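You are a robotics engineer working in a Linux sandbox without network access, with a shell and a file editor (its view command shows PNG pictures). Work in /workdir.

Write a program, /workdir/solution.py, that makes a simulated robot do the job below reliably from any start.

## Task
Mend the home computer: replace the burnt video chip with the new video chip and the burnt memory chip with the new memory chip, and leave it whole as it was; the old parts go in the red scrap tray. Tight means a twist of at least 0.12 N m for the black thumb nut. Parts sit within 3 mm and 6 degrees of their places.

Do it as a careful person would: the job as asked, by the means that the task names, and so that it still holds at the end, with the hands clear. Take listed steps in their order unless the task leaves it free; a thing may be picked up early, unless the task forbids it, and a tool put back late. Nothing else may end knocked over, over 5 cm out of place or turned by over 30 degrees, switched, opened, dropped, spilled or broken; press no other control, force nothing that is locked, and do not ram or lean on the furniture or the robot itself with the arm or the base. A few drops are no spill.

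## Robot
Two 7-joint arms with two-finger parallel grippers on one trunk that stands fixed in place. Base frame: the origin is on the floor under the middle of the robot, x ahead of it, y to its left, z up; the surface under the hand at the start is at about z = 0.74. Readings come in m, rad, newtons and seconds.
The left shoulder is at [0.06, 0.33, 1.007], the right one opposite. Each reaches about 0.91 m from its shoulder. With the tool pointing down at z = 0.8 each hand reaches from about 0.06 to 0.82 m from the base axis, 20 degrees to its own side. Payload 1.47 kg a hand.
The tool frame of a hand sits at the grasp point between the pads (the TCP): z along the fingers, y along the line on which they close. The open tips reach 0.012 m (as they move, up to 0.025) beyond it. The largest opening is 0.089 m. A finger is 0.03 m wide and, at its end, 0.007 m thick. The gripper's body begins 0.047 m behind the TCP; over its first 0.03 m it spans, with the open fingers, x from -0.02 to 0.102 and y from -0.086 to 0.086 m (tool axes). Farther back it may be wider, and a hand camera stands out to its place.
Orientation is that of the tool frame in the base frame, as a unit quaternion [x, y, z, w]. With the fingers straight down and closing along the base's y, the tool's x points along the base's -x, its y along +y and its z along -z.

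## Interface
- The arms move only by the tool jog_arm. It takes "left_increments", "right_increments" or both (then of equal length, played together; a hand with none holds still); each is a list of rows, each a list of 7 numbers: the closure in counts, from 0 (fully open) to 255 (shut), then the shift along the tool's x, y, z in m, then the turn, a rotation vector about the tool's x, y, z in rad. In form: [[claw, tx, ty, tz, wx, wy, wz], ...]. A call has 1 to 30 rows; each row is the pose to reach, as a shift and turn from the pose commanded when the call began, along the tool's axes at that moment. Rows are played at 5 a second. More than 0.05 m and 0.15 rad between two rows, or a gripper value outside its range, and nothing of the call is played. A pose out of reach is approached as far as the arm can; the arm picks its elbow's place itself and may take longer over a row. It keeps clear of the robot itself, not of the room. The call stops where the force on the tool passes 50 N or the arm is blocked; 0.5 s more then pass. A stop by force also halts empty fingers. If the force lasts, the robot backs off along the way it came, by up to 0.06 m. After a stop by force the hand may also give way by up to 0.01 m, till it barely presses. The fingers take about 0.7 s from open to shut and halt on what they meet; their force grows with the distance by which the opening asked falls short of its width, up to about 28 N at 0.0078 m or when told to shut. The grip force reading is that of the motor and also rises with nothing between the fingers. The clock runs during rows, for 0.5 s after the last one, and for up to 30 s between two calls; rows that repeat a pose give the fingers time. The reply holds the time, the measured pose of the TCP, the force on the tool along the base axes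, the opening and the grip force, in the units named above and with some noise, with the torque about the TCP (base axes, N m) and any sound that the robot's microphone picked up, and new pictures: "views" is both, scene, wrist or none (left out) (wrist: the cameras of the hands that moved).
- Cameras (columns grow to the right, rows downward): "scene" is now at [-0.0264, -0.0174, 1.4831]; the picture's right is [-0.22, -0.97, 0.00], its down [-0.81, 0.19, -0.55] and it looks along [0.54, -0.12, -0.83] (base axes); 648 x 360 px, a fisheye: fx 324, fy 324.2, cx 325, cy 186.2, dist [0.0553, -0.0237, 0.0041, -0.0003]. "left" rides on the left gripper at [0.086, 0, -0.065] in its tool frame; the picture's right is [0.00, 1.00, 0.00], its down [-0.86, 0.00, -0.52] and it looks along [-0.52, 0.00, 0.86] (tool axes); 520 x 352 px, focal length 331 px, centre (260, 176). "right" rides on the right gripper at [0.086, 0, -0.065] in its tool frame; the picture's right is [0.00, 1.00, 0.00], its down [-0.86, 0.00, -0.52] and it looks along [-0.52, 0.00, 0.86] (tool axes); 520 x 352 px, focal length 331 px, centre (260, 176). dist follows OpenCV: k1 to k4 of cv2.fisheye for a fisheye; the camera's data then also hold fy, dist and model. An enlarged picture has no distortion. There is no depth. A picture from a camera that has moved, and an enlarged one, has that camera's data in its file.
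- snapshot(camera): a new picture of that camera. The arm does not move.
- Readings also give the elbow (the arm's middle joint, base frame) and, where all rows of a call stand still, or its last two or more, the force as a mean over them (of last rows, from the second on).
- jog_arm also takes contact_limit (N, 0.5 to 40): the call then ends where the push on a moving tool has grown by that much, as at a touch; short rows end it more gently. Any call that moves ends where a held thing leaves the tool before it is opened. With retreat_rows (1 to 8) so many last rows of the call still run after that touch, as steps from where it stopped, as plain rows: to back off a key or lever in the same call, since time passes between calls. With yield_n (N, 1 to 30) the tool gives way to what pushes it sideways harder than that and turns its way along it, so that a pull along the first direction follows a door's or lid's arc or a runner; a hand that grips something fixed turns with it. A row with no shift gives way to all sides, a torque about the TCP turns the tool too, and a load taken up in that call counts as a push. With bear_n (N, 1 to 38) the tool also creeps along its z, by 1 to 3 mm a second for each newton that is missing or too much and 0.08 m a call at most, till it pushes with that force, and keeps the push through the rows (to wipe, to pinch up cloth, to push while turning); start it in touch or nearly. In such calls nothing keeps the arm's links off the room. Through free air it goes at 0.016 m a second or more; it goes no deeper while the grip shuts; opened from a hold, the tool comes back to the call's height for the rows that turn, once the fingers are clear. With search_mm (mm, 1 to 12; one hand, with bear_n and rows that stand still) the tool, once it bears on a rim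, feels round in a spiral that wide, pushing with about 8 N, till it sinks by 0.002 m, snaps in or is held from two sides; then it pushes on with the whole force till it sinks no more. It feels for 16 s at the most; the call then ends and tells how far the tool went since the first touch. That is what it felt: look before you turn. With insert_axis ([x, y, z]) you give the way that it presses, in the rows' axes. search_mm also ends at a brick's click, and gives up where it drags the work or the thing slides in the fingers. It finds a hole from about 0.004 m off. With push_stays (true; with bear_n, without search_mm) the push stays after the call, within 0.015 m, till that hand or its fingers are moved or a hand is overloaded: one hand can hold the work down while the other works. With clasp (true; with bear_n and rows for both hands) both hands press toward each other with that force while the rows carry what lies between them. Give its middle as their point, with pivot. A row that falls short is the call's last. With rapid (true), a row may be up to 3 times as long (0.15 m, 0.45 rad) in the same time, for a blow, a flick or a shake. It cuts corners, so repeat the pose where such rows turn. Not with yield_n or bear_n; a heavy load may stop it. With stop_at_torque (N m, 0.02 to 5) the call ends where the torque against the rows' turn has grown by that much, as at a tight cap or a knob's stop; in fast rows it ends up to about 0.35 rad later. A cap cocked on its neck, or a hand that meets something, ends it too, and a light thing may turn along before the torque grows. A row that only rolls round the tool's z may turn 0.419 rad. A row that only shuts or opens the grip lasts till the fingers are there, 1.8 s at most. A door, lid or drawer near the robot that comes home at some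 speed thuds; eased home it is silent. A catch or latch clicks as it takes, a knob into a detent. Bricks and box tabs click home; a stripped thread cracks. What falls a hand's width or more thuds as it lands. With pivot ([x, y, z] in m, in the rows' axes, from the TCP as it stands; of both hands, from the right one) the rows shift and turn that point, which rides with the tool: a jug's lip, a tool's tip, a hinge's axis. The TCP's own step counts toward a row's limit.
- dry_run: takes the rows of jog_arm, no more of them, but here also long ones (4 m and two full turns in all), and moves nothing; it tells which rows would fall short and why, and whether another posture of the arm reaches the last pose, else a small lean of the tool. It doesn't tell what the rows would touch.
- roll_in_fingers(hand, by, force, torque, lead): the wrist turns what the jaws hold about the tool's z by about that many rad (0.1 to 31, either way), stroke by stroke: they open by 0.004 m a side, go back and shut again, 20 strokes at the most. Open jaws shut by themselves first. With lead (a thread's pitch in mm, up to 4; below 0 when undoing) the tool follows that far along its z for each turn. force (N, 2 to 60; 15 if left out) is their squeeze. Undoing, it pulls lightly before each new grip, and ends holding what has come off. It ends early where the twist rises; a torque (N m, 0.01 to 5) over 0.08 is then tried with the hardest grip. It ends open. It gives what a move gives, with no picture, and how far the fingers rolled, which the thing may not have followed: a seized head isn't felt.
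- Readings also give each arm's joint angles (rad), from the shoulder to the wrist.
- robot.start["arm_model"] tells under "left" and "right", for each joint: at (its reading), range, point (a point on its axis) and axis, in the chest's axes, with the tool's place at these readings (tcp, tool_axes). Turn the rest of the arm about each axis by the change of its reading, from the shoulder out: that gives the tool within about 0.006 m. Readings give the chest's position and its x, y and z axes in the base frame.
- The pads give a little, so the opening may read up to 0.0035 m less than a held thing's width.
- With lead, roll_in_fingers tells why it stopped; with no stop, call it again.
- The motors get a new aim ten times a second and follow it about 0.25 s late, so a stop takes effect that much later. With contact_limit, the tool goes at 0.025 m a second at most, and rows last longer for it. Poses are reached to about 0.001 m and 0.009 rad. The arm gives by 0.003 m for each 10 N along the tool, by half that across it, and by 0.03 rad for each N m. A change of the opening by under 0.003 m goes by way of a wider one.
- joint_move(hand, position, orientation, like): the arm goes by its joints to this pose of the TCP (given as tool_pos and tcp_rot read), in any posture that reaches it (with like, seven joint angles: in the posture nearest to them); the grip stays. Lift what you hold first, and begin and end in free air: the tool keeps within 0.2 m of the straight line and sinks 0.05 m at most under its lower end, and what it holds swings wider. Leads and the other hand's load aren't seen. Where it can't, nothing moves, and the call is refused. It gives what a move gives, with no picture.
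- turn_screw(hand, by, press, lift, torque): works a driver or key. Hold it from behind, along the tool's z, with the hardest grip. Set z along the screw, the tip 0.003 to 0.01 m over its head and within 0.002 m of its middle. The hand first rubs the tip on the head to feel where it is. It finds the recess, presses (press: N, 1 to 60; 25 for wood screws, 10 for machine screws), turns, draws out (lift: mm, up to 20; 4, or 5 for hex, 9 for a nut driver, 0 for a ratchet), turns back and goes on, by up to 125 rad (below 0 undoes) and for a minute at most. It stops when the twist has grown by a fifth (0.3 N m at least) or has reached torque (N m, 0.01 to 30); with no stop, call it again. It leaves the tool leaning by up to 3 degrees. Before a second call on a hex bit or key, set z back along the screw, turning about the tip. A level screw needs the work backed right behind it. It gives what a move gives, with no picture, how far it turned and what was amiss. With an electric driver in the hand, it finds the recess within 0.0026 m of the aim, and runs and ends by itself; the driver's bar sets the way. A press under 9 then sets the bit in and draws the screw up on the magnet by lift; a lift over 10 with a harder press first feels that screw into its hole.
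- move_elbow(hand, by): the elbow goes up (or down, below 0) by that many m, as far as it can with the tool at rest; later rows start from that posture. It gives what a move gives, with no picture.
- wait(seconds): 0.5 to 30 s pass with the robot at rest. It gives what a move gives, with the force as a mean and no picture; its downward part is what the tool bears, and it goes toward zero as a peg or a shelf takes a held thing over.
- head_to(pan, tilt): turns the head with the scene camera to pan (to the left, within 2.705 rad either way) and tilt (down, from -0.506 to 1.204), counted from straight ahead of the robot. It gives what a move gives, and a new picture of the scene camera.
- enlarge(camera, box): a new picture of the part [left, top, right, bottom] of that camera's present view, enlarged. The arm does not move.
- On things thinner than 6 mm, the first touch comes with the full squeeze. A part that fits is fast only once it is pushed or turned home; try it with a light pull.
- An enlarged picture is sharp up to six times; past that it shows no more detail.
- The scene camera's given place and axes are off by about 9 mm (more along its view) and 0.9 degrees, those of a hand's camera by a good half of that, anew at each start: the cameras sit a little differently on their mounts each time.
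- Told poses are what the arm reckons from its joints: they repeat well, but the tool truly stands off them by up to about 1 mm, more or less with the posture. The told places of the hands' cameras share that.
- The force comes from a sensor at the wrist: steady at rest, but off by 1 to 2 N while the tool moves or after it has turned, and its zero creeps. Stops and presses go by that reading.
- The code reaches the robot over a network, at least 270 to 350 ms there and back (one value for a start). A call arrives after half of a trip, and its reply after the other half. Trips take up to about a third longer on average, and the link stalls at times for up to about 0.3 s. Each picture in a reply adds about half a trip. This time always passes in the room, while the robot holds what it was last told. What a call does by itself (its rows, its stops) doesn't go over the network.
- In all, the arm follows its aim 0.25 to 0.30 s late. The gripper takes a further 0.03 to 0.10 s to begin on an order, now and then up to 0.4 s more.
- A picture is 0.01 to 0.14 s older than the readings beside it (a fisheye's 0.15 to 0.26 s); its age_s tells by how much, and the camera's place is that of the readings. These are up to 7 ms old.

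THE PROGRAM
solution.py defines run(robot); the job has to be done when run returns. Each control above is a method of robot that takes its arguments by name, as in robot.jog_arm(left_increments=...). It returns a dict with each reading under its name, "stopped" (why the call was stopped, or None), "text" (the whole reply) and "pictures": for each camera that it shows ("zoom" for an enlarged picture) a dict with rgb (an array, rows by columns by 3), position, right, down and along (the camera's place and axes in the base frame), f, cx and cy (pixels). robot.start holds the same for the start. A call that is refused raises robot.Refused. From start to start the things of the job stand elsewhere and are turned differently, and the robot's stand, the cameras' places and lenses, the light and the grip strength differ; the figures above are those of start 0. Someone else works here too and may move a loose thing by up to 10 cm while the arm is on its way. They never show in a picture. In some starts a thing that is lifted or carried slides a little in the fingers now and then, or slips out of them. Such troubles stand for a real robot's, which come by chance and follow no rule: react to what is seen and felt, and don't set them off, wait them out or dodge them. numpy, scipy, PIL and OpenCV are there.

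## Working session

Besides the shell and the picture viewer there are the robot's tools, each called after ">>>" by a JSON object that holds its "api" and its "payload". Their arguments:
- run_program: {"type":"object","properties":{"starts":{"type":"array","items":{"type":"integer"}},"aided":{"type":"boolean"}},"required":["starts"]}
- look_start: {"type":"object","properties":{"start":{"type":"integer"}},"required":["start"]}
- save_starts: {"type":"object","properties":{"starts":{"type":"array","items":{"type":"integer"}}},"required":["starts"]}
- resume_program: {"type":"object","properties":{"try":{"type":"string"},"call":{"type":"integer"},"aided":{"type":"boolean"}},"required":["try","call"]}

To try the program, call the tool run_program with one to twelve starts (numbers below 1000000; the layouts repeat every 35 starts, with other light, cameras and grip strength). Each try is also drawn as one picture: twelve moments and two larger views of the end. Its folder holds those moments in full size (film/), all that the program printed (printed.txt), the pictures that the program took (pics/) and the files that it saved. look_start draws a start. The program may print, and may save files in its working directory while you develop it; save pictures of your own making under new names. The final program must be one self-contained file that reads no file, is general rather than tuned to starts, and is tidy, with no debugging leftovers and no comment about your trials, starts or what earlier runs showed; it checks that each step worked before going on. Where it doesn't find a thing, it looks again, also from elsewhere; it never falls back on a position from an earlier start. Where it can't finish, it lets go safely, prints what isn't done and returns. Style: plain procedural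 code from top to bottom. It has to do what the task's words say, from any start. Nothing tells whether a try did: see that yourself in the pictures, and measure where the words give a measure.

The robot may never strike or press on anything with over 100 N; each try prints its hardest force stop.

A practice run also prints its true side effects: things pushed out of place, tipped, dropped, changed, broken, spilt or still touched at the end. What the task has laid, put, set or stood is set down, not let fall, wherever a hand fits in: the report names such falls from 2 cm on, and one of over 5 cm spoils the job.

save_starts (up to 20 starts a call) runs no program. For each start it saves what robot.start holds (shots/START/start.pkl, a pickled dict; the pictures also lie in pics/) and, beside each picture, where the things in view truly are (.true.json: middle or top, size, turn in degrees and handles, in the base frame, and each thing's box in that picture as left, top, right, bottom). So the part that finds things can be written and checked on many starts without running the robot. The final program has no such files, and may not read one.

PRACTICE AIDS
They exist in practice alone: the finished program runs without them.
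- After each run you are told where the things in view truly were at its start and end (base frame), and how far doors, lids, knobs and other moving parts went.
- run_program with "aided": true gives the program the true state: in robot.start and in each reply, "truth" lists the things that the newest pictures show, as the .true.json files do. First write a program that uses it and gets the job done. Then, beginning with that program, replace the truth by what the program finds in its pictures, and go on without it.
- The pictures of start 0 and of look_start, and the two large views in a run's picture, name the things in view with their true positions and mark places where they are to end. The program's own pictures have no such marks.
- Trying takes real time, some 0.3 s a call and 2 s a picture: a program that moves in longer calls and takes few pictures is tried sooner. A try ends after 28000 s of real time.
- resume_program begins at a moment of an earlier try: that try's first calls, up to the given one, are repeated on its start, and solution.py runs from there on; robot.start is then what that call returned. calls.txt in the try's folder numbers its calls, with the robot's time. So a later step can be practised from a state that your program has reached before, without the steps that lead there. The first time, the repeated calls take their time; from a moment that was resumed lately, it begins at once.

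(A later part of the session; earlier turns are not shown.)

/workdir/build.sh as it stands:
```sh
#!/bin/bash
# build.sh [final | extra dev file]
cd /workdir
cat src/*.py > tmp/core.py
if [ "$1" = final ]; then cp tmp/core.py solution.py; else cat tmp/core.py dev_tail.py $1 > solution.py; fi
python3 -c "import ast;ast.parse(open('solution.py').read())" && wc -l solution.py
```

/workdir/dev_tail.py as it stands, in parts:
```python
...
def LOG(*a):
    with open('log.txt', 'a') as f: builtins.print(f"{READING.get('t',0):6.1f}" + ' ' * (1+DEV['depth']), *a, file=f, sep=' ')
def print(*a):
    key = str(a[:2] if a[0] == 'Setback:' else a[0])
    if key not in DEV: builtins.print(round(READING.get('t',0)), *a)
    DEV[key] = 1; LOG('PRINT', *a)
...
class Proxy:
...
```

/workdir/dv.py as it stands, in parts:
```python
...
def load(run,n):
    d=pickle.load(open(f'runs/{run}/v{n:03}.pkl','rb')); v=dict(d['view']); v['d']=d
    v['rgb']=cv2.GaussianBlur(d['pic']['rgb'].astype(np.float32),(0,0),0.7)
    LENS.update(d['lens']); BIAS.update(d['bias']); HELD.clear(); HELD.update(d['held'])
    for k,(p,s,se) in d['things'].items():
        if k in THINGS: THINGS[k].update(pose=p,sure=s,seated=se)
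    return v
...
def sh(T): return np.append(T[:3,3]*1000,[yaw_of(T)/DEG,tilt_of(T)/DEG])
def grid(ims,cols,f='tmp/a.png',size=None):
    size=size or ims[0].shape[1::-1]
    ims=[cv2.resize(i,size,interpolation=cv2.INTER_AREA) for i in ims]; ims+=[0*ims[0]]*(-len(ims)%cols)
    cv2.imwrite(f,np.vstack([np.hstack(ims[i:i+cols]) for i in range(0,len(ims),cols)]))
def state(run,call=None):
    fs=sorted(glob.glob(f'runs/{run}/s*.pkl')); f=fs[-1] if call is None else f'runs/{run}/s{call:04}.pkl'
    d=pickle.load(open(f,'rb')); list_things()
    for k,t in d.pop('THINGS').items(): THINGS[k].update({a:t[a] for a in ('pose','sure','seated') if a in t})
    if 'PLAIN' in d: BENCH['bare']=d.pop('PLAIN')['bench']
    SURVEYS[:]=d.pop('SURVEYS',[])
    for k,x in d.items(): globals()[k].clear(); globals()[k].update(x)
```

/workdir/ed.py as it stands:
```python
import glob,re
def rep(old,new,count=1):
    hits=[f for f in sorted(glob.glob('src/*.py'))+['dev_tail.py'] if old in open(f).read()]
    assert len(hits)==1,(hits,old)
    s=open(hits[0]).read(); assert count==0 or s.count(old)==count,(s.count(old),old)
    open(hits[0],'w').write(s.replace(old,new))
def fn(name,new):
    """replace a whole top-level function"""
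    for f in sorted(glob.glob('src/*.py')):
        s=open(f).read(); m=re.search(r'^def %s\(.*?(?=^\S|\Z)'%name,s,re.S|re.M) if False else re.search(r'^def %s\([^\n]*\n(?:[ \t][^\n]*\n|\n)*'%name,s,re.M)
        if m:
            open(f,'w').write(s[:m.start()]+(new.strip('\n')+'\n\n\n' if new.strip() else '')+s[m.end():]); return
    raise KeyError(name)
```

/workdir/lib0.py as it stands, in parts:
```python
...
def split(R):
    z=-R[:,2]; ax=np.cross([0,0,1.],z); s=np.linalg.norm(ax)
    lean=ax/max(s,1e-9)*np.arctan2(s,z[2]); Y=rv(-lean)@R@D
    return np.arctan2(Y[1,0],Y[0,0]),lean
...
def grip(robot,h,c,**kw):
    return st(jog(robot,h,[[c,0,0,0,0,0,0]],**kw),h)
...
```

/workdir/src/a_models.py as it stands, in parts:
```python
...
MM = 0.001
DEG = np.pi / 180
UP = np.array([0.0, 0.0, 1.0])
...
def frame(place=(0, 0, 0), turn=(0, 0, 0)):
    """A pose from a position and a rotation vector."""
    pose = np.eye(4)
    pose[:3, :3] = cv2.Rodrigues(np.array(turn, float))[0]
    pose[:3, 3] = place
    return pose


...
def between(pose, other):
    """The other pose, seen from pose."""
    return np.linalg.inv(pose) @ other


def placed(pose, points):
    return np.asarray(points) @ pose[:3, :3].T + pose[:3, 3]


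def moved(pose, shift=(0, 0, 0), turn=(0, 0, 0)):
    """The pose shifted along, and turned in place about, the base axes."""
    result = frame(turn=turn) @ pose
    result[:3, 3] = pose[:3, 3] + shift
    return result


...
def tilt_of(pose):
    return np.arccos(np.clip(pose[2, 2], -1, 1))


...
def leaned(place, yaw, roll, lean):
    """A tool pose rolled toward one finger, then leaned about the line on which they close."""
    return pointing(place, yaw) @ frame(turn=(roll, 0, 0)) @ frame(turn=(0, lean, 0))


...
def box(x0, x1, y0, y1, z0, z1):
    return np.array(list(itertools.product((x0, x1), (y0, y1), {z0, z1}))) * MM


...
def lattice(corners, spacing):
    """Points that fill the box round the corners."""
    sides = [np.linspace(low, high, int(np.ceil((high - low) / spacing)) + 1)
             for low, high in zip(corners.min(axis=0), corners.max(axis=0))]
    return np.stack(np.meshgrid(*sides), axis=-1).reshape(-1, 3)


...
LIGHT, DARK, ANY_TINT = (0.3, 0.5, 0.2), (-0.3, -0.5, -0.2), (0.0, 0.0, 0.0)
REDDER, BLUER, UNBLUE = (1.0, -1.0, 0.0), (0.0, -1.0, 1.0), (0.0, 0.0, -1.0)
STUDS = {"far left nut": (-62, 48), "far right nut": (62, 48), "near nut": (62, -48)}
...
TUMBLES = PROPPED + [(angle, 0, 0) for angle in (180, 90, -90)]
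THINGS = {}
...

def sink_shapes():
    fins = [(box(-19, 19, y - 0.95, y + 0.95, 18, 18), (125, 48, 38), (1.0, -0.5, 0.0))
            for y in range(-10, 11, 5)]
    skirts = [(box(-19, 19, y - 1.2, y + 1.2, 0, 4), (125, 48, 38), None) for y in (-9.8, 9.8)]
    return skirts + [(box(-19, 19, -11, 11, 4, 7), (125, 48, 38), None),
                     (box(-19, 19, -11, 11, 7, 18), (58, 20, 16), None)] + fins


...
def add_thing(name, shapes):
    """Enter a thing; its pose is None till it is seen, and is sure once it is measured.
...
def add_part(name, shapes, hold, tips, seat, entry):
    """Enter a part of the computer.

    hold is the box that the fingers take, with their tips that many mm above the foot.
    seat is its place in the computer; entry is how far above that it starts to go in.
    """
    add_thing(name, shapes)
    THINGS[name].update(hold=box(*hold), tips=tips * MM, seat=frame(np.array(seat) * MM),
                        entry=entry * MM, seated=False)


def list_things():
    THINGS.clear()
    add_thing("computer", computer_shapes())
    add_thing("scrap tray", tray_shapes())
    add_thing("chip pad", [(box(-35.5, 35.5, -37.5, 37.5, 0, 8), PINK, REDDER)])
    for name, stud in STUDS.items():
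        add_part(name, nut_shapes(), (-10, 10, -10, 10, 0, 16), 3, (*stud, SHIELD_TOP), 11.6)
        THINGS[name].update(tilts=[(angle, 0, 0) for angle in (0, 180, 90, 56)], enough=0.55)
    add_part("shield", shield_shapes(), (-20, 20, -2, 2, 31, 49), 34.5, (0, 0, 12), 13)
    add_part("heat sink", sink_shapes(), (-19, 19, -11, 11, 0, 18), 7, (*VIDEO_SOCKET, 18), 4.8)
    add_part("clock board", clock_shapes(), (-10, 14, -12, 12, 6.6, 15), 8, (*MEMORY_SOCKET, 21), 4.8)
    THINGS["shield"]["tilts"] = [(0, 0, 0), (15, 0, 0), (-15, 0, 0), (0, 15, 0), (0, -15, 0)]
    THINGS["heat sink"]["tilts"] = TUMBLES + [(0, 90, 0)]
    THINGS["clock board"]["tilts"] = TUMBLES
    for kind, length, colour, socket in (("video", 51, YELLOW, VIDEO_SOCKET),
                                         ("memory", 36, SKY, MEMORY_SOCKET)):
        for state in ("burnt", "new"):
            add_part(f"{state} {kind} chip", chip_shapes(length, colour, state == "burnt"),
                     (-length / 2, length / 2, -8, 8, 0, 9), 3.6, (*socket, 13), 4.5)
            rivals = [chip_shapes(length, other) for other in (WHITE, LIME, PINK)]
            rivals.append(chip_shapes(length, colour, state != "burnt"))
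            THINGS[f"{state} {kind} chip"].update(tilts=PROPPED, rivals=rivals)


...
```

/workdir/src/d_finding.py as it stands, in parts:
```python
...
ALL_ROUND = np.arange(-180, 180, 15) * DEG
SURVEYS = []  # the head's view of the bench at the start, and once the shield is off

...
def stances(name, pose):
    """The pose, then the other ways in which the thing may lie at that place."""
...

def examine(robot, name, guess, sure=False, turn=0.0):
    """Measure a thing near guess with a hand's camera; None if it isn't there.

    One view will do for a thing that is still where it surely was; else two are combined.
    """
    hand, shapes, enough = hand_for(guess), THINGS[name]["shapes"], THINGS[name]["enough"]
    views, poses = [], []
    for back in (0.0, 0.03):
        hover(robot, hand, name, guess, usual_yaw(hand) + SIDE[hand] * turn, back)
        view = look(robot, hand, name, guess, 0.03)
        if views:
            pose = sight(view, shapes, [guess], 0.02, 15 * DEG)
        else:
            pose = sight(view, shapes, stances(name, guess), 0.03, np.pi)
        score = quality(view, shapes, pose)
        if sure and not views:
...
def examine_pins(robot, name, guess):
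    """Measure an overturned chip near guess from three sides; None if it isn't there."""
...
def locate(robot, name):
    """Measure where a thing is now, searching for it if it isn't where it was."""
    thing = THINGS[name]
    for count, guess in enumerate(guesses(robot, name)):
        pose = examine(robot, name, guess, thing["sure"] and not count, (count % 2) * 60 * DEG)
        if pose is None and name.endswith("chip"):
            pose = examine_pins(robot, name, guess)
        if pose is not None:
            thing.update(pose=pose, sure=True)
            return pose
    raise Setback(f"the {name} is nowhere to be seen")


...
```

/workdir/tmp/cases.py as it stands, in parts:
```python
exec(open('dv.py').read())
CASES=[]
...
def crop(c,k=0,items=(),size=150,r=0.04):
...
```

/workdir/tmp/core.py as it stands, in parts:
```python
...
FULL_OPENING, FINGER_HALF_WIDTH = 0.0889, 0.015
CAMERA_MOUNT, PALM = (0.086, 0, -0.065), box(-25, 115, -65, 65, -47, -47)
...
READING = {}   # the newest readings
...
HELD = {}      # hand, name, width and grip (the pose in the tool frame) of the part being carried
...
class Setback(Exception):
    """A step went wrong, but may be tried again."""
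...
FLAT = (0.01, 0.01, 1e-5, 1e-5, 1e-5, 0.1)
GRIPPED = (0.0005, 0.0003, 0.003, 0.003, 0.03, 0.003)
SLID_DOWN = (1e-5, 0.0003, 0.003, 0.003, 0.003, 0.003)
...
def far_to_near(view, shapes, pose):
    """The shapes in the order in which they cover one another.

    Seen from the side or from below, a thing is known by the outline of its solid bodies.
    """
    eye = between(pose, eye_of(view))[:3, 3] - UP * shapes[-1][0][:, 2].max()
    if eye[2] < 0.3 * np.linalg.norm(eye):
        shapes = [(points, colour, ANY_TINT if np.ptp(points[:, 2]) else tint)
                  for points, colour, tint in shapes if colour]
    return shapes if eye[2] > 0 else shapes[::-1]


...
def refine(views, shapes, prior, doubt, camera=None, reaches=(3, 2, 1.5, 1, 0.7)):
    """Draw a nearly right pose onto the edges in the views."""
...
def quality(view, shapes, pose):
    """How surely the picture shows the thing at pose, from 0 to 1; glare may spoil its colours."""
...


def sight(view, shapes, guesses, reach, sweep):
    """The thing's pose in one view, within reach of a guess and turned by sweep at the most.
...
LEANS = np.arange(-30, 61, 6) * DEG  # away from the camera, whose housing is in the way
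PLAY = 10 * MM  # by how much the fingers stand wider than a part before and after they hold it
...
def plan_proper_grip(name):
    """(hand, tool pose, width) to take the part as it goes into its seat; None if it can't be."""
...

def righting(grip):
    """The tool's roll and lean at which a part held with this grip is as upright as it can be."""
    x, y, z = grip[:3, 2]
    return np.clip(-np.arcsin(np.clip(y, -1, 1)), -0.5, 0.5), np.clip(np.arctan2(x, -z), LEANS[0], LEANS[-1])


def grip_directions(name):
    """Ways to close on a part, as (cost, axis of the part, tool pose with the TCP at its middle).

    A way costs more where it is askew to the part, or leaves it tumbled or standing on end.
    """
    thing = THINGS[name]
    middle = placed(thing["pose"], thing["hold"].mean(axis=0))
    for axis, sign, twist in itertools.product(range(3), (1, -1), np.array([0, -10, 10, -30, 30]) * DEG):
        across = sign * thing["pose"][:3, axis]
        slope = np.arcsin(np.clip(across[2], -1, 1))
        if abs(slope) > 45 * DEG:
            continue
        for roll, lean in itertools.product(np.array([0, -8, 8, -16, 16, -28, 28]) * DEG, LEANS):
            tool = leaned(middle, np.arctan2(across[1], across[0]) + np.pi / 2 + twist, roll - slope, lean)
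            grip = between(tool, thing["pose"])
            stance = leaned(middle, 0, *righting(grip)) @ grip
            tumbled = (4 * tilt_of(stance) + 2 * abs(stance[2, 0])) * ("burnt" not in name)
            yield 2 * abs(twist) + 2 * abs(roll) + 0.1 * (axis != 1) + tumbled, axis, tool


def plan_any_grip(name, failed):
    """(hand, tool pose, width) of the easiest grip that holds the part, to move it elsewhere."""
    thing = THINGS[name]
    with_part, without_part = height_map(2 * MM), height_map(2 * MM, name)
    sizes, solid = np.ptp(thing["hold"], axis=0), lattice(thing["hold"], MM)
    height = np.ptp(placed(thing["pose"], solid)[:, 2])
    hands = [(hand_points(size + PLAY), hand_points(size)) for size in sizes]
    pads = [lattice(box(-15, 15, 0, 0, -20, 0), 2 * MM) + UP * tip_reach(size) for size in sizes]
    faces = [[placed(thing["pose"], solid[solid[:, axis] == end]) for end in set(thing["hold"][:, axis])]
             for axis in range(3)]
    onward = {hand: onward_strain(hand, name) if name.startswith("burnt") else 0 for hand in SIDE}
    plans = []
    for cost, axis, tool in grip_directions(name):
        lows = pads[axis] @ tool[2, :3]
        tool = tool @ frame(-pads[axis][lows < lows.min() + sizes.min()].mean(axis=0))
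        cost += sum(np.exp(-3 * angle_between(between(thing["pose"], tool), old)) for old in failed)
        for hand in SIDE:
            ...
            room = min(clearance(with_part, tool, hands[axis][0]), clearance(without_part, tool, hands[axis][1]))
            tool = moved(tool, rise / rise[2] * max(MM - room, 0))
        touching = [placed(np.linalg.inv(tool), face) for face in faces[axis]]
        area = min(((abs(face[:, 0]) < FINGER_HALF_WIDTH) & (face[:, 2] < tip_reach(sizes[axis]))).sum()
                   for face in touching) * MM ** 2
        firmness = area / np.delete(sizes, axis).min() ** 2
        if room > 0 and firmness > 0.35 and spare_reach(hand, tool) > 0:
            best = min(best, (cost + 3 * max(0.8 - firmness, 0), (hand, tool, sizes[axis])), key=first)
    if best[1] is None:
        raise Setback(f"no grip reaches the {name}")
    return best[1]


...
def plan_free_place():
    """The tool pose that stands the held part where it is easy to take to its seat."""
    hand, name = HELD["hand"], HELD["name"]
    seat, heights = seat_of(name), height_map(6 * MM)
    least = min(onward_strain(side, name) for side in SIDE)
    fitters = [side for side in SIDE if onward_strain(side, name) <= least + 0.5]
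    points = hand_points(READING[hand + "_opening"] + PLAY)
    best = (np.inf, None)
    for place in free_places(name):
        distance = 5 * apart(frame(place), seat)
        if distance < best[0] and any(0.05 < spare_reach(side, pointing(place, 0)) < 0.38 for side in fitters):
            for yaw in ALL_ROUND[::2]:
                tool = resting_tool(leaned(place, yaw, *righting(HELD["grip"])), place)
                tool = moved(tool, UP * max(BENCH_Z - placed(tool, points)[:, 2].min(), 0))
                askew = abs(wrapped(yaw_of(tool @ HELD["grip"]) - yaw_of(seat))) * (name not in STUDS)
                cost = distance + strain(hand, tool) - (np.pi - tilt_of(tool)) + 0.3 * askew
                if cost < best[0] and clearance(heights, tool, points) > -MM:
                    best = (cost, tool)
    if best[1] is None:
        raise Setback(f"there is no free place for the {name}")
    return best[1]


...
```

View /workdir/tmp/b.png

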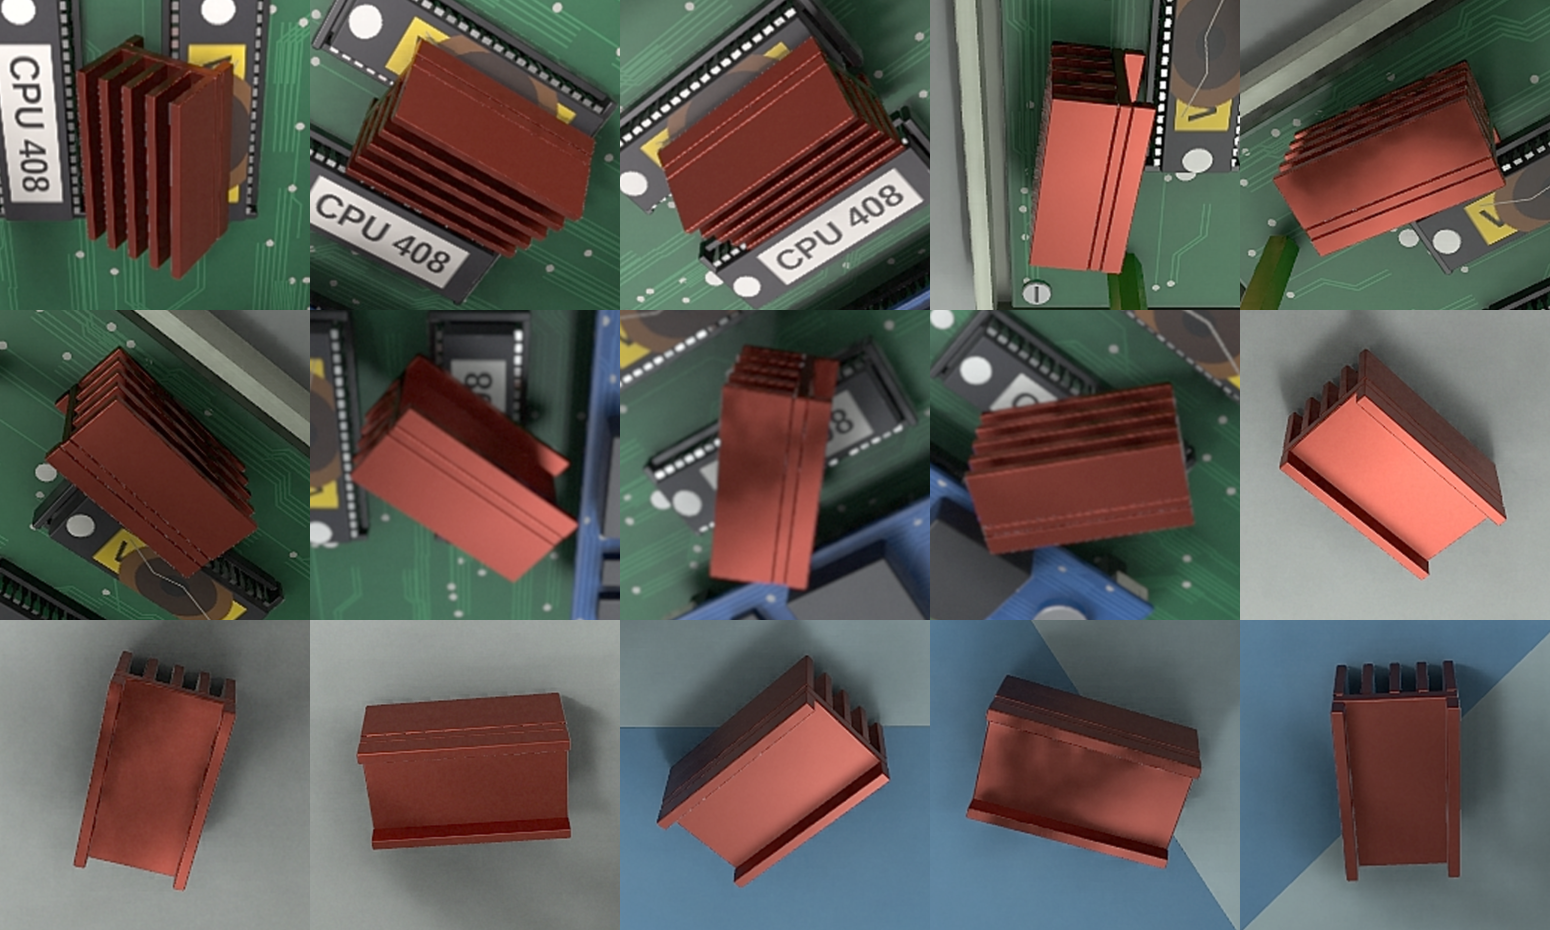

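```bash
cd /workdir && cat > tmp/e5.py <<'E'
from ed import *
fn('sink_shapes','''def sink_shapes():
    metal, gaps = (125, 48, 38), (58, 20, 16)
    fins = [(box(-19, 19, y - 0.95, y + 0.95, 18, 18), metal, (1.0, -0.5, 0.0)) for y in range(-10, 11, 5)]
    return [(box(-19, 19, -11, 11, 0, 18), metal, REDDER), (box(-19, 19, -11, 11, 18, 18), gaps, None)] + fins
''')
rep("ANY_TINT if np.ptp(points[:, 2]) else tint)","tint or ANY_TINT if np.ptp(points[:, 2]) else tint)")
E
PYTHONPATH=. python3 tmp/e5.py; V=1 python3 tmp/b6.py sink clock | cut -c1-200
```

```text
0 clock board t0 OK e0 t+1 y-0 0.89/0.66/0.80 | e0 t+1 y+0 0.97/0.76/0.90 | e0 t+0 y+0 B0.82/0.67/0.77 0.95/0.76/0.88
1 clock board t0 OK e1 t+1 y-1 0.95/0.93/0.94 | e1 t+1 y-0 0.97/0.93/0.96 | e1 t+1 y-0 B0.95/0.92/0.94 0.96/0.93/0.95
2 clock board t5 OK e1 t+0 y-0 0.95/0.94/0.94 | e0 t+0 y-0 0.96/0.88/0.93 | e1 t+0 y-0 B0.94/0.93/0.94 0.92/0.88/0.90
3 clock board t10 OK e1 t+0 y+0 0.96/0.85/0.92 | e1 t-0 y+0 0.93/0.85/0.90 | e1 t+0 y+0 B0.84/0.85/0.84 0.93/0.85/0.90
4 clock board t12 OK e2 t+0 y+0 0.95/0.89/0.93 | e2 t+0 y+0 0.94/0.92/0.94 | e2 t+0 y+0 B0.94/0.89/0.92 0.93/0.92/0.93
5 clock board t13 OK e1 t-0 y-0 0.93/0.82/0.89 | e0 t+1 y-0 0.89/0.81/0.86 | e0 t+0 y-0 B0.92/0.81/0.88 0.87/0.81/0.85
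6 clock board t13 OK e1 t+0 y+1 0.88/0.75/0.84 | e1 t+1 y+1 0.87/0.78/0.84 | e0 t+1 y+0 B0.80/0.75/0.79 0.83/0.78/0.81
7 clock board t25 OK e2 t+0 y-0 0.92/0.78/0.88 | e1 t+1 y-0 0.84/0.83/0.84 | e1 t+1 y-0 B0.91/0.78/0.86 0.84/0.83/0.84
8 clock board t180 OK e1 t-2 y+1 0.79/0.79/0.79 | e3 t-2 y+1 0.80/0.87/0.82 | e1 t-2 y+1 B0.81/0.79/0.81 0.71/0.87/0.76
9 clock board t180 OK e1 t-0 y+0 0.96/0.97/0.97 | e1 t-0 y+0 0.88/0.94/0.90 | e1 t-0 y+0 B0.95/0.97/0.96 0.88/0.93/0.90
10 clock board t180 OK e0 t-0 y+1 0.96/0.95/0.95 | e0 t-0 y+1 0.92/0.94/0.93 | e0 t-0 y+1 B0.95/0.95/0.95 0.91/0.94/0.92
11 clock board t180 OK e3 t-3 y-1 0.82/0.77/0.80 | e3 t-4 y-1 0.76/0.81/0.78 | e1 t-1 y-0 B0.82/0.68/0.77 0.80/0.77/0.79
83 heat sink t0 OK e2 t+0 y-0 0.97/0.81/0.92 | e2 t+4 y+0 0.84/0.86/0.85 | e1 t+1 y-0 B0.93/0.80/0.88 0.80/0.87/0.82
85 heat sink t0 OK e1 t+0 y-0 1.00/0.88/0.96 | e2 t+1 y+0 0.96/0.91/0.95 | e0 t+0 y-0 B0.98/0.88/0.95 0.89/0.90/0.89
87 heat sink t0 OK e6 t+4 y-2 0.95/0.83/0.91 | e1 t+1 y-0 0.98/0.86/0.94 | e1 t+0 y-0 B0.94/0.81/0.89 0.98/0.86/0.94
88 heat sink t12 OK e11 t-8 y-0 0.86/0.89/0.87 | e2 t-1 y-0 0.96/0.87/0.93 | e2 t-1 y+0 B0.96/0.84/0.92 0.96/0.87/0.93
89 heat sink t34 OK e3 t-1 y+0 0.94/0.91/0.93 | e3 t-1 y+0 0.89/0.97/0.91 | e1 t-0 y+0 B0.92/0.90/0.91 0.79/0.96/0.84
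91 heat sink t90 OK e4 t-2 y-0 0.61/0.87/0.69 | e3 t-0 y+0 0.70/0.95/0.78 | e1 t-1 y+1 B0.67/0.88/0.73 0.86/0.94/0.89
92 heat sink t90 OK e2 t+74 y-2 0.73/0.87/0.78 | e29 t+85 y+1 0.89/0.97/0.91 | e1 t-2 y+0 B0.89/0.89/0.89 0.89/0.94/0.90
93 heat sink t180 OK e2 t-0 y-0 0.80/0.83/0.81 | e3 t-16 y-1 0.73/0.95/0.80 | e1 t-1 y-1 B0.79/0.83/0.81 0.72/0.92/0.78
94 heat sink t180 OK e2 t-0 y-0 0.81/0.76/0.79 | e3 t-3 y-0 0.87/0.88/0.88 | e1 t-2 y-1 B0.77/0.76/0.76 0.78/0.87/0.81
21 of 21 cpu 3.1 mean err [0.93 0.92 0.43]
```

```bash
cd /workdir && cat > tmp/reg.py <<'E'
# regression of "still" checks and in-grip checks on saved runs: reg.py batch name...
exec(open('dv.py').read())
import re,multiprocessing as mp,collections
cv2.setNumThreads(1)
jobs=[]
for d in sorted(glob.glob('runs/%s*'%sys.argv[1])):
    run=d.split('/')[1]; vs=[]; used=set()
    for l in open(d+'/log.txt'):
        m=re.search(r'sight view(\d+)',l)
        if m: vs.append(int(m[1])); used.add(int(m[1]))
        if 'candidates' in l: used|={int(x) for x in re.findall(r'view(\d+)',l)}
        m=re.search(r' examine ([a-z ]+) \(.*?\) (True|False) \S+ -> (\S+)',l)
        if m and m[2]=='True' and len(vs)==1 and m[3]!='None': jobs.append(('still',run,vs[0],m[1]))
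        if m or 'calibrate' in l: vs=[]
    for f in sorted(glob.glob(d+'/v*.pkl')):
        n=int(f[-7:-4])
        if n not in used:
            h=pickle.load(open(f,'rb'))['held']
            if h: jobs.append(('grip',run,n,h['name']))
jobs=[j for j in jobs if len(sys.argv)<3 or any(a in j[3] for a in sys.argv[2:])]
def one(j):
    kind,run,n,name=j; v=load(run,n); s=THINGS[name]['shapes']
    if kind=='still':
        g=THINGS[name]['pose']; st=refine([v],s,g,FLAT); p=sight(v,s,stances(name,g),0.03,np.pi)
        return quality(v,s,st),quality(v,s,p),between(g,st)[:3,3]*1000,'seated' if THINGS[name].get('seated') else 'loose'
    g=v['tool']@HELD['grip']; doubt=SLID_DOWN if name in STUDS else GRIPPED
    ps=[refine([v],s,moved(g,-UP*k*MM),doubt) for k in (0,-2,2,4,6,8)]; sc=[quality(v,s,p)-0.01*c for c,p in enumerate(ps)]
    return max(sc),max(sc),between(g,ps[np.argmax(sc)])[:3,3]*1000,'grip'
if __name__=='__main__':
    with mp.Pool(2) as P_: R=P_.map(one,jobs,1)
    G=collections.defaultdict(list)
    for j,r in zip(jobs,R):
        G[('nut' if 'nut' in j[3] else j[3],r[3])].append(r)
        if r[0]<max(THINGS[j[3]]['enough']+0.03,r[1]-0.05) and os.environ.get('V'): print(j,'%.2f %.2f'%r[:2],r[2])
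    for k,rs in sorted(G.items()):
        q=np.array([r[0] for r in rs]); e=np.array([r[2] for r in rs])
        print(k,len(rs),'q min %.2f mean %.2f'%(q.min(),q.mean()),'second look',sum(r[0]<r[1]-0.05 for r in rs),'mean',e.mean(0),'sd',e.std(0))
E
V=1 python3 tmp/reg.py 019
```

```text
('still', '019_start36', 27, 'heat sink') 0.78 0.86 [-0.05 -0.36 -0.  ]
('still', '019_start36', 39, 'clock board') 0.52 0.82 [ 1.04 -0.03 -0.  ]
('still', '019_start36', 40, 'clock board') 0.52 0.83 [ 1.39  0.05 -0.  ]
('still', '019_start36', 41, 'clock board') 0.52 0.82 [ 1.4   0.05 -0.  ]
('still', '019_start36', 42, 'clock board') 0.52 0.81 [ 1.4   0.05 -0.  ]
('still', '019_start36', 43, 'clock board') 0.51 0.82 [ 1.41  0.03 -0.  ]
('still', '019_start36', 44, 'clock board') 0.51 0.82 [ 1.37  0.05 -0.  ]
('still', '019_start36', 45, 'clock board') 0.52 0.82 [ 1.4   0.04 -0.  ]
('still', '019_start64', 28, 'heat sink') 0.76 0.90 [-0.23  0.18 -0.  ]
('still', '019_start67', 39, 'clock board') 0.51 0.97 [ 1.12 -0.    0.  ]
('still', '019_start67', 40, 'clock board') 0.50 0.98 [ 1.29  0.01 -0.  ]
('still', '019_start67', 41, 'clock board') 0.51 0.98 [ 1.55 -0.05 -0.  ]
('still', '019_start67', 42, 'clock board') 0.51 0.97 [ 1.47  0.02 -0.  ]
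('still', '019_start67', 43, 'clock board') 0.51 0.98 [ 1.41 -0.01 -0.  ]
('still', '019_start67', 44, 'clock board') 0.51 0.97 [ 1.43  0.01 -0.  ]
('still', '019_start67', 45, 'clock board') 0.50 0.98 [ 1.43 -0.   -0.  ]
('burnt video chip', 'seated') 1 q min 0.91 mean 0.91 second look 0 mean [-0.24  1.1  -0.  ] sd [0. 0. 0.]
('clock board', 'grip') 10 q min 0.71 mean 0.78 second look 0 mean [ 0.13  0.14 -0.18] sd [0.2  0.42 0.3 ]
('clock board', 'loose') 22 q min 0.50 mean 0.63 second look 14 mean [ 0.92 -0.04 -0.  ] sd [0.63 0.43 0.  ]
('clock board', 'seated') 10 q min 0.75 mean 0.82 second look 0 mean [-0.08  0.01  0.  ] sd [0.12 0.16 0.  ]
('heat sink', 'grip') 12 q min 0.79 mean 0.84 second look 0 mean [-0.26 -0.11 -0.56] sd [0.4  0.4  0.41]
('heat sink', 'loose') 11 q min 0.76 mean 0.86 second look 2 mean [ 0.18  0.12 -0.  ] sd [0.33 0.33 0.  ]
('heat sink', 'seated') 12 q min 0.90 mean 0.91 second look 0 mean [ 0.12  0.06 -0.  ] sd [0.21 0.15 0.  ]
('new memory chip', 'grip') 14 q min 0.70 mean 0.92 second look 0 mean [-0.32 -0.1  -0.23] sd [0.31 0.53 0.38]
('new memory chip', 'seated') 12 q min 0.94 mean 0.96 second look 0 mean [-0.16 -0.01 -0.  ] sd [0.19 0.18 0.  ]
('new video chip', 'grip') 12 q min 0.94 mean 0.96 second look 0 mean [-0.    0.03  0.01] sd [0.28 0.39 0.41]
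('new video chip', 'seated') 12 q min 0.96 mean 0.97 second look 0 mean [-0.05  0.08  0.  ] sd [0.2  0.17 0.  ]
('nut', 'grip') 31 q min 0.64 mean 0.82 second look 0 mean [0.   0.03 0.13] sd [0.   0.35 0.43]
('nut', 'loose') 27 q min 0.80 mean 0.84 second look 0 mean [ 0.48 -0.3   0.  ] sd [0.85 0.58 0.  ]
('nut', 'seated') 30 q min 0.62 mean 0.77 second look 0 mean [ 0.06 -0.03  0.  ] sd [0.2  0.32 0.  ]
('scrap tray', 'loose') 19 q min 0.76 mean 0.88 second look 0 mean [-0.06 -0.    0.  ] sd [0.62 0.38 0.  ]
('shield', 'grip') 10 q min 0.85 mean 0.91 second look 0 mean [-0.14  0.   -0.23] sd [0.19 0.25 0.28]
('shield', 'loose') 10 q min 0.88 mean 0.92 second look 0 mean [ 0.34  0.06 -0.  ] sd [0.21 0.54 0.  ]
('shield', 'seated') 10 q min 0.90 mean 0.93 second look 0 mean [-0.04  0.35  0.  ] sd [0.55 0.31 0.  ]
```

```bash
cd /workdir && cat > tmp/e6.py <<'E'
from ed import *
rep('''    hold is the box that the fingers take, with their tips that many mm above the foot.
    seat is its place in the computer; entry is how far above that it starts to go in.
    """
    add_thing(name, shapes)
    THINGS[name].update(hold=box(*hold), tips=tips * MM, seat=frame(np.array(seat) * MM),
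                        entry=entry * MM, seated=False)
''','''    hold is the box that the fingers take to fit it, with their tips that many mm above
    the foot, and bulk the box that they take however it lies. seat is its place in the
    computer; entry is how far above that it starts to go in.
    """
    add_thing(name, shapes)
    THINGS[name].update(hold=box(*hold), bulk=box(*hold), tips=tips * MM,
                        seat=frame(np.array(seat) * MM), entry=entry * MM, seated=False)
''')
rep('''    THINGS["clock board"]["tilts"] = TUMBLES
''','''    THINGS["clock board"].update(tilts=TUMBLES, bulk=THINGS["clock board"]["bounds"])
''')
fn('righting','''def righting(name, grip):
    """The tool's roll and lean at which a part held with this grip is as upright as it can be.

    Toward its camera the tool can lean only till the palm comes down as low as the part.
    """
    x, y, z = grip[:3, 2]
    roll, lean = np.clip(-np.arcsin(np.clip(y, -1, 1)), -0.5, 0.5), np.clip(np.arctan2(x, -z), -1, LEANS[-1])
    while lean < LEANS[0]:
        upward = leaned((0, 0, 0), 0, roll, lean)[2, :3]
        if (PALM @ upward).min() > (placed(grip, THINGS[name]["bulk"]) @ upward).min():
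            break
        lean += 4 * DEG
    return roll, lean
''')
rep('''    middle = placed(thing["pose"], thing["hold"].mean(axis=0))''','''    middle = placed(thing["pose"], thing["bulk"].mean(axis=0))''')
rep('''        if abs(slope) > 45 * DEG:''','''        if abs(slope) > 45 * DEG or np.ptp(thing["bulk"][:, axis]) + PLAY > FULL_OPENING:''')
rep("*righting(grip))","*righting(name, grip))")
rep('*righting(HELD["grip"])','*righting(name, HELD["grip"])')
rep('''np.ptp(thing["hold"], axis=0), lattice(thing["hold"], MM)''','''np.ptp(thing["bulk"], axis=0), lattice(thing["bulk"], MM)''')
rep('''set(thing["hold"][:, axis])''','''set(thing["bulk"][:, axis])''')
rep('''    if best[1] is None:
        raise Setback(f"no grip reaches''','''    if best[1] is None:
        thing["sure"] = False
        raise Setback(f"no grip reaches''')
rep('''def examine(robot, name, guess, sure=False, turn=0.0):''','''def examine(robot, name, guess, sure=False):''')
rep('''    views, poses = [], []
    for back in (0.0, 0.03):''','''    views, poses, turn = [], [], 0.0 if sure else next(SIDES_TO_LOOK_FROM)
    for back in (0.0, 0.03):''')
rep('''thing["sure"] and not count, (count % 2) * 60 * DEG)''','''thing["sure"] and not count)''')
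rep('''SURVEYS = []  #''','''SIDES_TO_LOOK_FROM = itertools.cycle(np.array([0, 60, 15, 75, 30]) * DEG)
SURVEYS = []  #''')
E
PYTHONPATH=. python3 tmp/e6.py
cat > x_slip.py <<'E'

_getattr = Proxy.__getattr__
SLIP = {"rng": None, "count": {}}
P_SLIP = {'nut': 0.07, 'shield': 0.1, 'sink': 0.15, 'clock': 0.15, 'burnt': 0.06, 'new': 0.25}
def _slipping(s, name):
    call = _getattr(s, name)
    if name != 'jog_arm': return call
    def g(**k):
        if SLIP['rng'] is None: SLIP['rng'] = np.random.default_rng(int(abs(s.start['pictures']['scene']['position'][0]) * 1e7))
        rng = SLIP['rng']
        key = HELD and HELD['hand'] + '_increments'
        if HELD and list(k) == [key] and SLIP['count'].get(HELD['name'], 0) < 1 + ('chip' not in HELD['name']):
            rows = [list(r) for r in k[key]]
            p = next(v for w, v in P_SLIP.items() if w in HELD['name'])
            if np.linalg.norm(rows[-1][1:4]) > 0.015 and rng.uniform() < p * (1.5 if len(rows) > 3 else 0.7):
                SLIP['count'][HELD['name']] = SLIP['count'].get(HELD['name'], 0) + 1
                i = int(rng.integers(len(rows)))
                rows = (rows + [list(rows[-1]) for _ in range(3)])[:i + 3]
                for r in rows[i:]: r[0] = round(255 * (1 - (READING[HELD['hand'] + '_opening'] + 0.005) / FULL_OPENING))
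                LOG('INDUCED', HELD['name'], i, len(k[key]))
                call(**{key: rows})
                r = dict(call(**{key: [[255, 0, 0, 0, 0, 0, 0]]})); r['stopped'] = 'left the tool'; r['text'] += '\nleft the tool'
                return r
        return call(**k)
    return g
Proxy.__getattr__ = _slipping
E
./build.sh x_slip.py
cat > tmp/o6.py <<'E'
exec(open('tmp/cases.py').read())
import multiprocessing as mp
cv2.setNumThreads(1)
def one(i):
    c=CASES[i]; state(c['run']); vs=[load(c['run'],c['first']+k) for k in range(3)]; load(c['run'],c['first'])
    g=globals(); g['hover']=lambda *a,**k:None; g['hand_for']=lambda p:vs[0]['camera']
    name=c['name']; THINGS[name]['seated']=False; THINGS[name]['sure']=False
    it=iter(vs); g['look']=lambda *a,**k:next(it)
    r=examine(None,name,c['guess'])
    if r is None and 'chip' in name: it=iter(vs); r=examine_pins(None,name,c['guess'])
    if r is None: return '%d none'%i
    pickle.dump(r,open('tmp/pose%d.pkl'%i,'wb'))
    THINGS[name]['pose']=r
    if plan_proper_grip(name): return ''
    t=time.process_time()
    try: hand,tool,w=plan_any_grip(name,[])
    except Setback: return '%d %s %s NO GRIP'%(i,name,sh(r))
    HELD.update(hand=hand,name=name,grip=between(tool,r),width=w); READING[hand+'_opening']=w
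    try: q=plan_free_place()
    except Setback: return '%d %s %s NO PLACE'%(i,name,sh(r))
    return '%d %s t%.0f w%.0f lean%.0f -> lean%.0f t%.0f end%.1f cpu%.0f'%(i,name,tilt_of(r)/DEG,w*1000,180-tilt_of(tool)/DEG,180-tilt_of(q)/DEG,tilt_of(q@HELD['grip'])/DEG,abs((q@HELD['grip'])[2,0]),time.process_time()-t)
if __name__=='__main__':
    with mp.Pool(2) as P_:
        for r in P_.imap(one,range(95),1):
            if r: print(r,flush=True)
E
python3 tmp/o6.py
```

```text
1854 solution.py
3 clock board t10 w30 lean0 -> lean10 t0 end0.0 cpu0
4 clock board t12 w30 lean2 -> lean14 t0 end0.0 cpu1
5 clock board t13 w30 lean13 -> lean11 t0 end0.0 cpu1
6 clock board t14 w30 lean1 -> lean15 t0 end0.0 cpu1
7 clock board [563.65 146.73 758.08 -90.32  25.89] NO GRIP
8 clock board t178 w30 lean60 -> lean45 t73 end1.0 cpu1
9 clock board t180 w30 lean24 -> lean60 t96 end1.0 cpu5
10 clock board t180 w30 lean60 -> lean45 t75 end1.0 cpu1
11 clock board t179 w30 lean0 -> lean60 t119 end0.8 cpu5
13 burnt memory chip t0 w16 lean10 -> lean10 t0 end0.0 cpu3
14 burnt memory chip [ 675.84 -142.45  741.06 -156.7     0.  ] NO GRIP
15 new memory chip t0 w16 lean0 -> lean0 t0 end0.0 cpu1
18 burnt video chip t103 w51 lean36 -> lean60 t79 end0.0 cpu1
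19 none
20 burnt video chip [ 831.04 -145.02  754.62  162.12   88.41] NO GRIP
21 burnt video chip t123 w51 lean6 -> lean33 t96 end0.0 cpu2
22 burnt memory chip t132 w36 lean25 -> lean30 t78 end0.2 cpu2
23 burnt video chip t148 w51 lean0 -> lean60 t88 end0.0 cpu1
24 new video chip t148 w51 lean24 -> lean60 t64 end0.0 cpu2
25 burnt memory chip t162 w36 lean19 -> lean33 t112 end0.0 cpu1
26 new video chip t165 w16 lean13 -> lean60 t98 end1.0 cpu2
27 new video chip t180 w51 lean30 -> lean60 t90 end0.0 cpu2
28 burnt video chip t180 w16 lean12 -> lean41 t127 end0.8 cpu1
29 new memory chip t180 w36 lean60 -> lean29 t91 end0.0 cpu2
30 new video chip t180 w51 lean30 -> lean60 t90 end0.0 cpu1
31 new memory chip t180 w36 lean18 -> lean60 t102 end0.0 cpu1
32 new video chip t180 w51 lean54 -> lean29 t97 end0.2 cpu1
33 new memory chip t180 w36 lean6 -> lean60 t114 end0.5 cpu9
34 new memory chip t180 w36 lean0 -> lean60 t120 end0.0 cpu2
35 new video chip t180 w51 lean30 -> lean60 t90 end0.0 cpu2
36 burnt memory chip [ 780.18 -108.21  753.     96.59  180.  ] NO GRIP
37 new memory chip t180 w36 lean30 -> lean60 t90 end0.0 cpu2
38 new video chip t170 w51 lean0 -> lean60 t110 end0.0 cpu1
39 burnt video chip t180 w16 lean12 -> lean45 t123 end0.8 cpu1
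40 none
41 new memory chip t173 w36 lean6 -> lean60 t119 end0.0 cpu5
42 burnt video chip t180 w51 lean0 -> lean60 t120 end0.0 cpu1
43 new video chip t180 w51 lean54 -> lean29 t97 end0.2 cpu2
44 burnt video chip t180 w51 lean12 -> lean29 t139 end0.0 cpu1
45 burnt memory chip t180 w36 lean60 -> lean29 t91 end0.0 cpu1
47 far left nut t0 w20 lean0 -> lean0 t0 end0.0 cpu1
49 near nut t0 w20 lean0 -> lean0 t0 end0.0 cpu1
51 far right nut t57 w20 lean0 -> lean57 t0 end0.0 cpu1
52 none
53 none
54 near nut t90 w20 lean18 -> lean60 t12 end0.0 cpu1
55 near nut t88 w20 lean30 -> lean58 t0 end0.0 cpu1
56 far left nut t90 w20 lean60 -> lean30 t0 end0.0 cpu1
57 far right nut t87 w20 lean18 -> lean60 t9 end0.0 cpu1
58 far right nut t90 w20 lean18 -> lean60 t12 end0.0 cpu1
59 near nut t89 w20 lean13 -> lean60 t17 end0.0 cpu1
60 far right nut t90 w20 lean30 -> lean60 t0 end0.0 cpu1
61 far left nut t90 w20 lean18 -> lean60 t12 end0.0 cpu1
62 near nut t90 w20 lean12 -> lean60 t18 end0.0 cpu2
63 far left nut t91 w20 lean60 -> lean27 t4 end0.0 cpu1
64 far left nut t91 w20 lean6 -> lean60 t25 end0.0 cpu1
65 far right nut t90 w20 lean30 -> lean60 t0 end0.0 cpu1
66 far left nut t90 w16 lean30 -> lean49 t61 end0.1 cpu1
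67 far right nut t90 w20 lean30 -> lean60 t0 end0.0 cpu1
68 far left nut t90 w20 lean12 -> lean60 t42 end0.1 cpu1
69 near nut t91 w20 lean30 -> lean60 t1 end0.0 cpu1
70 far left nut t90 w20 lean60 -> lean30 t0 end0.0 cpu1
71 far right nut t90 w20 lean30 -> lean60 t0 end0.0 cpu1
72 near nut t90 w20 lean30 -> lean60 t0 end0.0 cpu1
73 none
74 far left nut t179 w20 lean30 -> lean60 t89 end0.0 cpu1
75 near nut t179 w20 lean30 -> lean60 t90 end0.0 cpu1
76 near nut t180 w20 lean30 -> lean60 t90 end0.0 cpu1
77 far right nut t179 w20 lean30 -> lean60 t91 end0.0 cpu1
78 far left nut t179 w20 lean60 -> lean29 t90 end0.0 cpu2
79 far right nut t179 w20 lean30 -> lean60 t90 end0.0 cpu1
80 near nut t180 w20 lean30 -> lean60 t90 end0.0 cpu1
81 far right nut t180 w20 lean30 -> lean60 t90 end1.0 cpu2
84 none
86 none
88 heat sink [617.53 233.87 740.66  75.14  11.33] NO GRIP
89 heat sink t34 w38 lean6 -> lean28 t0 end0.0 cpu1
90 none
91 heat sink t89 w38 lean12 -> lean64 t15 end0.0 cpu3
92 heat sink t88 w38 lean30 -> lean58 t0 end0.0 cpu1
93 heat sink t179 w38 lean24 -> lean60 t95 end0.0 cpu2
94 heat sink t178 w38 lean30 -> lean60 t90 end0.0 cpu2
```

```bash
cd /workdir && cat > tmp/o4.py <<'E'
exec(open('tmp/cases.py').read())
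ims=[]
for i in (7,14,88,52,73):
    c=CASES[i]
    ims+=[crop(c,k,[],310,0.06) for k in range(2)]
grid(ims,5,'tmp/b.png')
E
python3 tmp/o4.py
```

```text
(no output)
```

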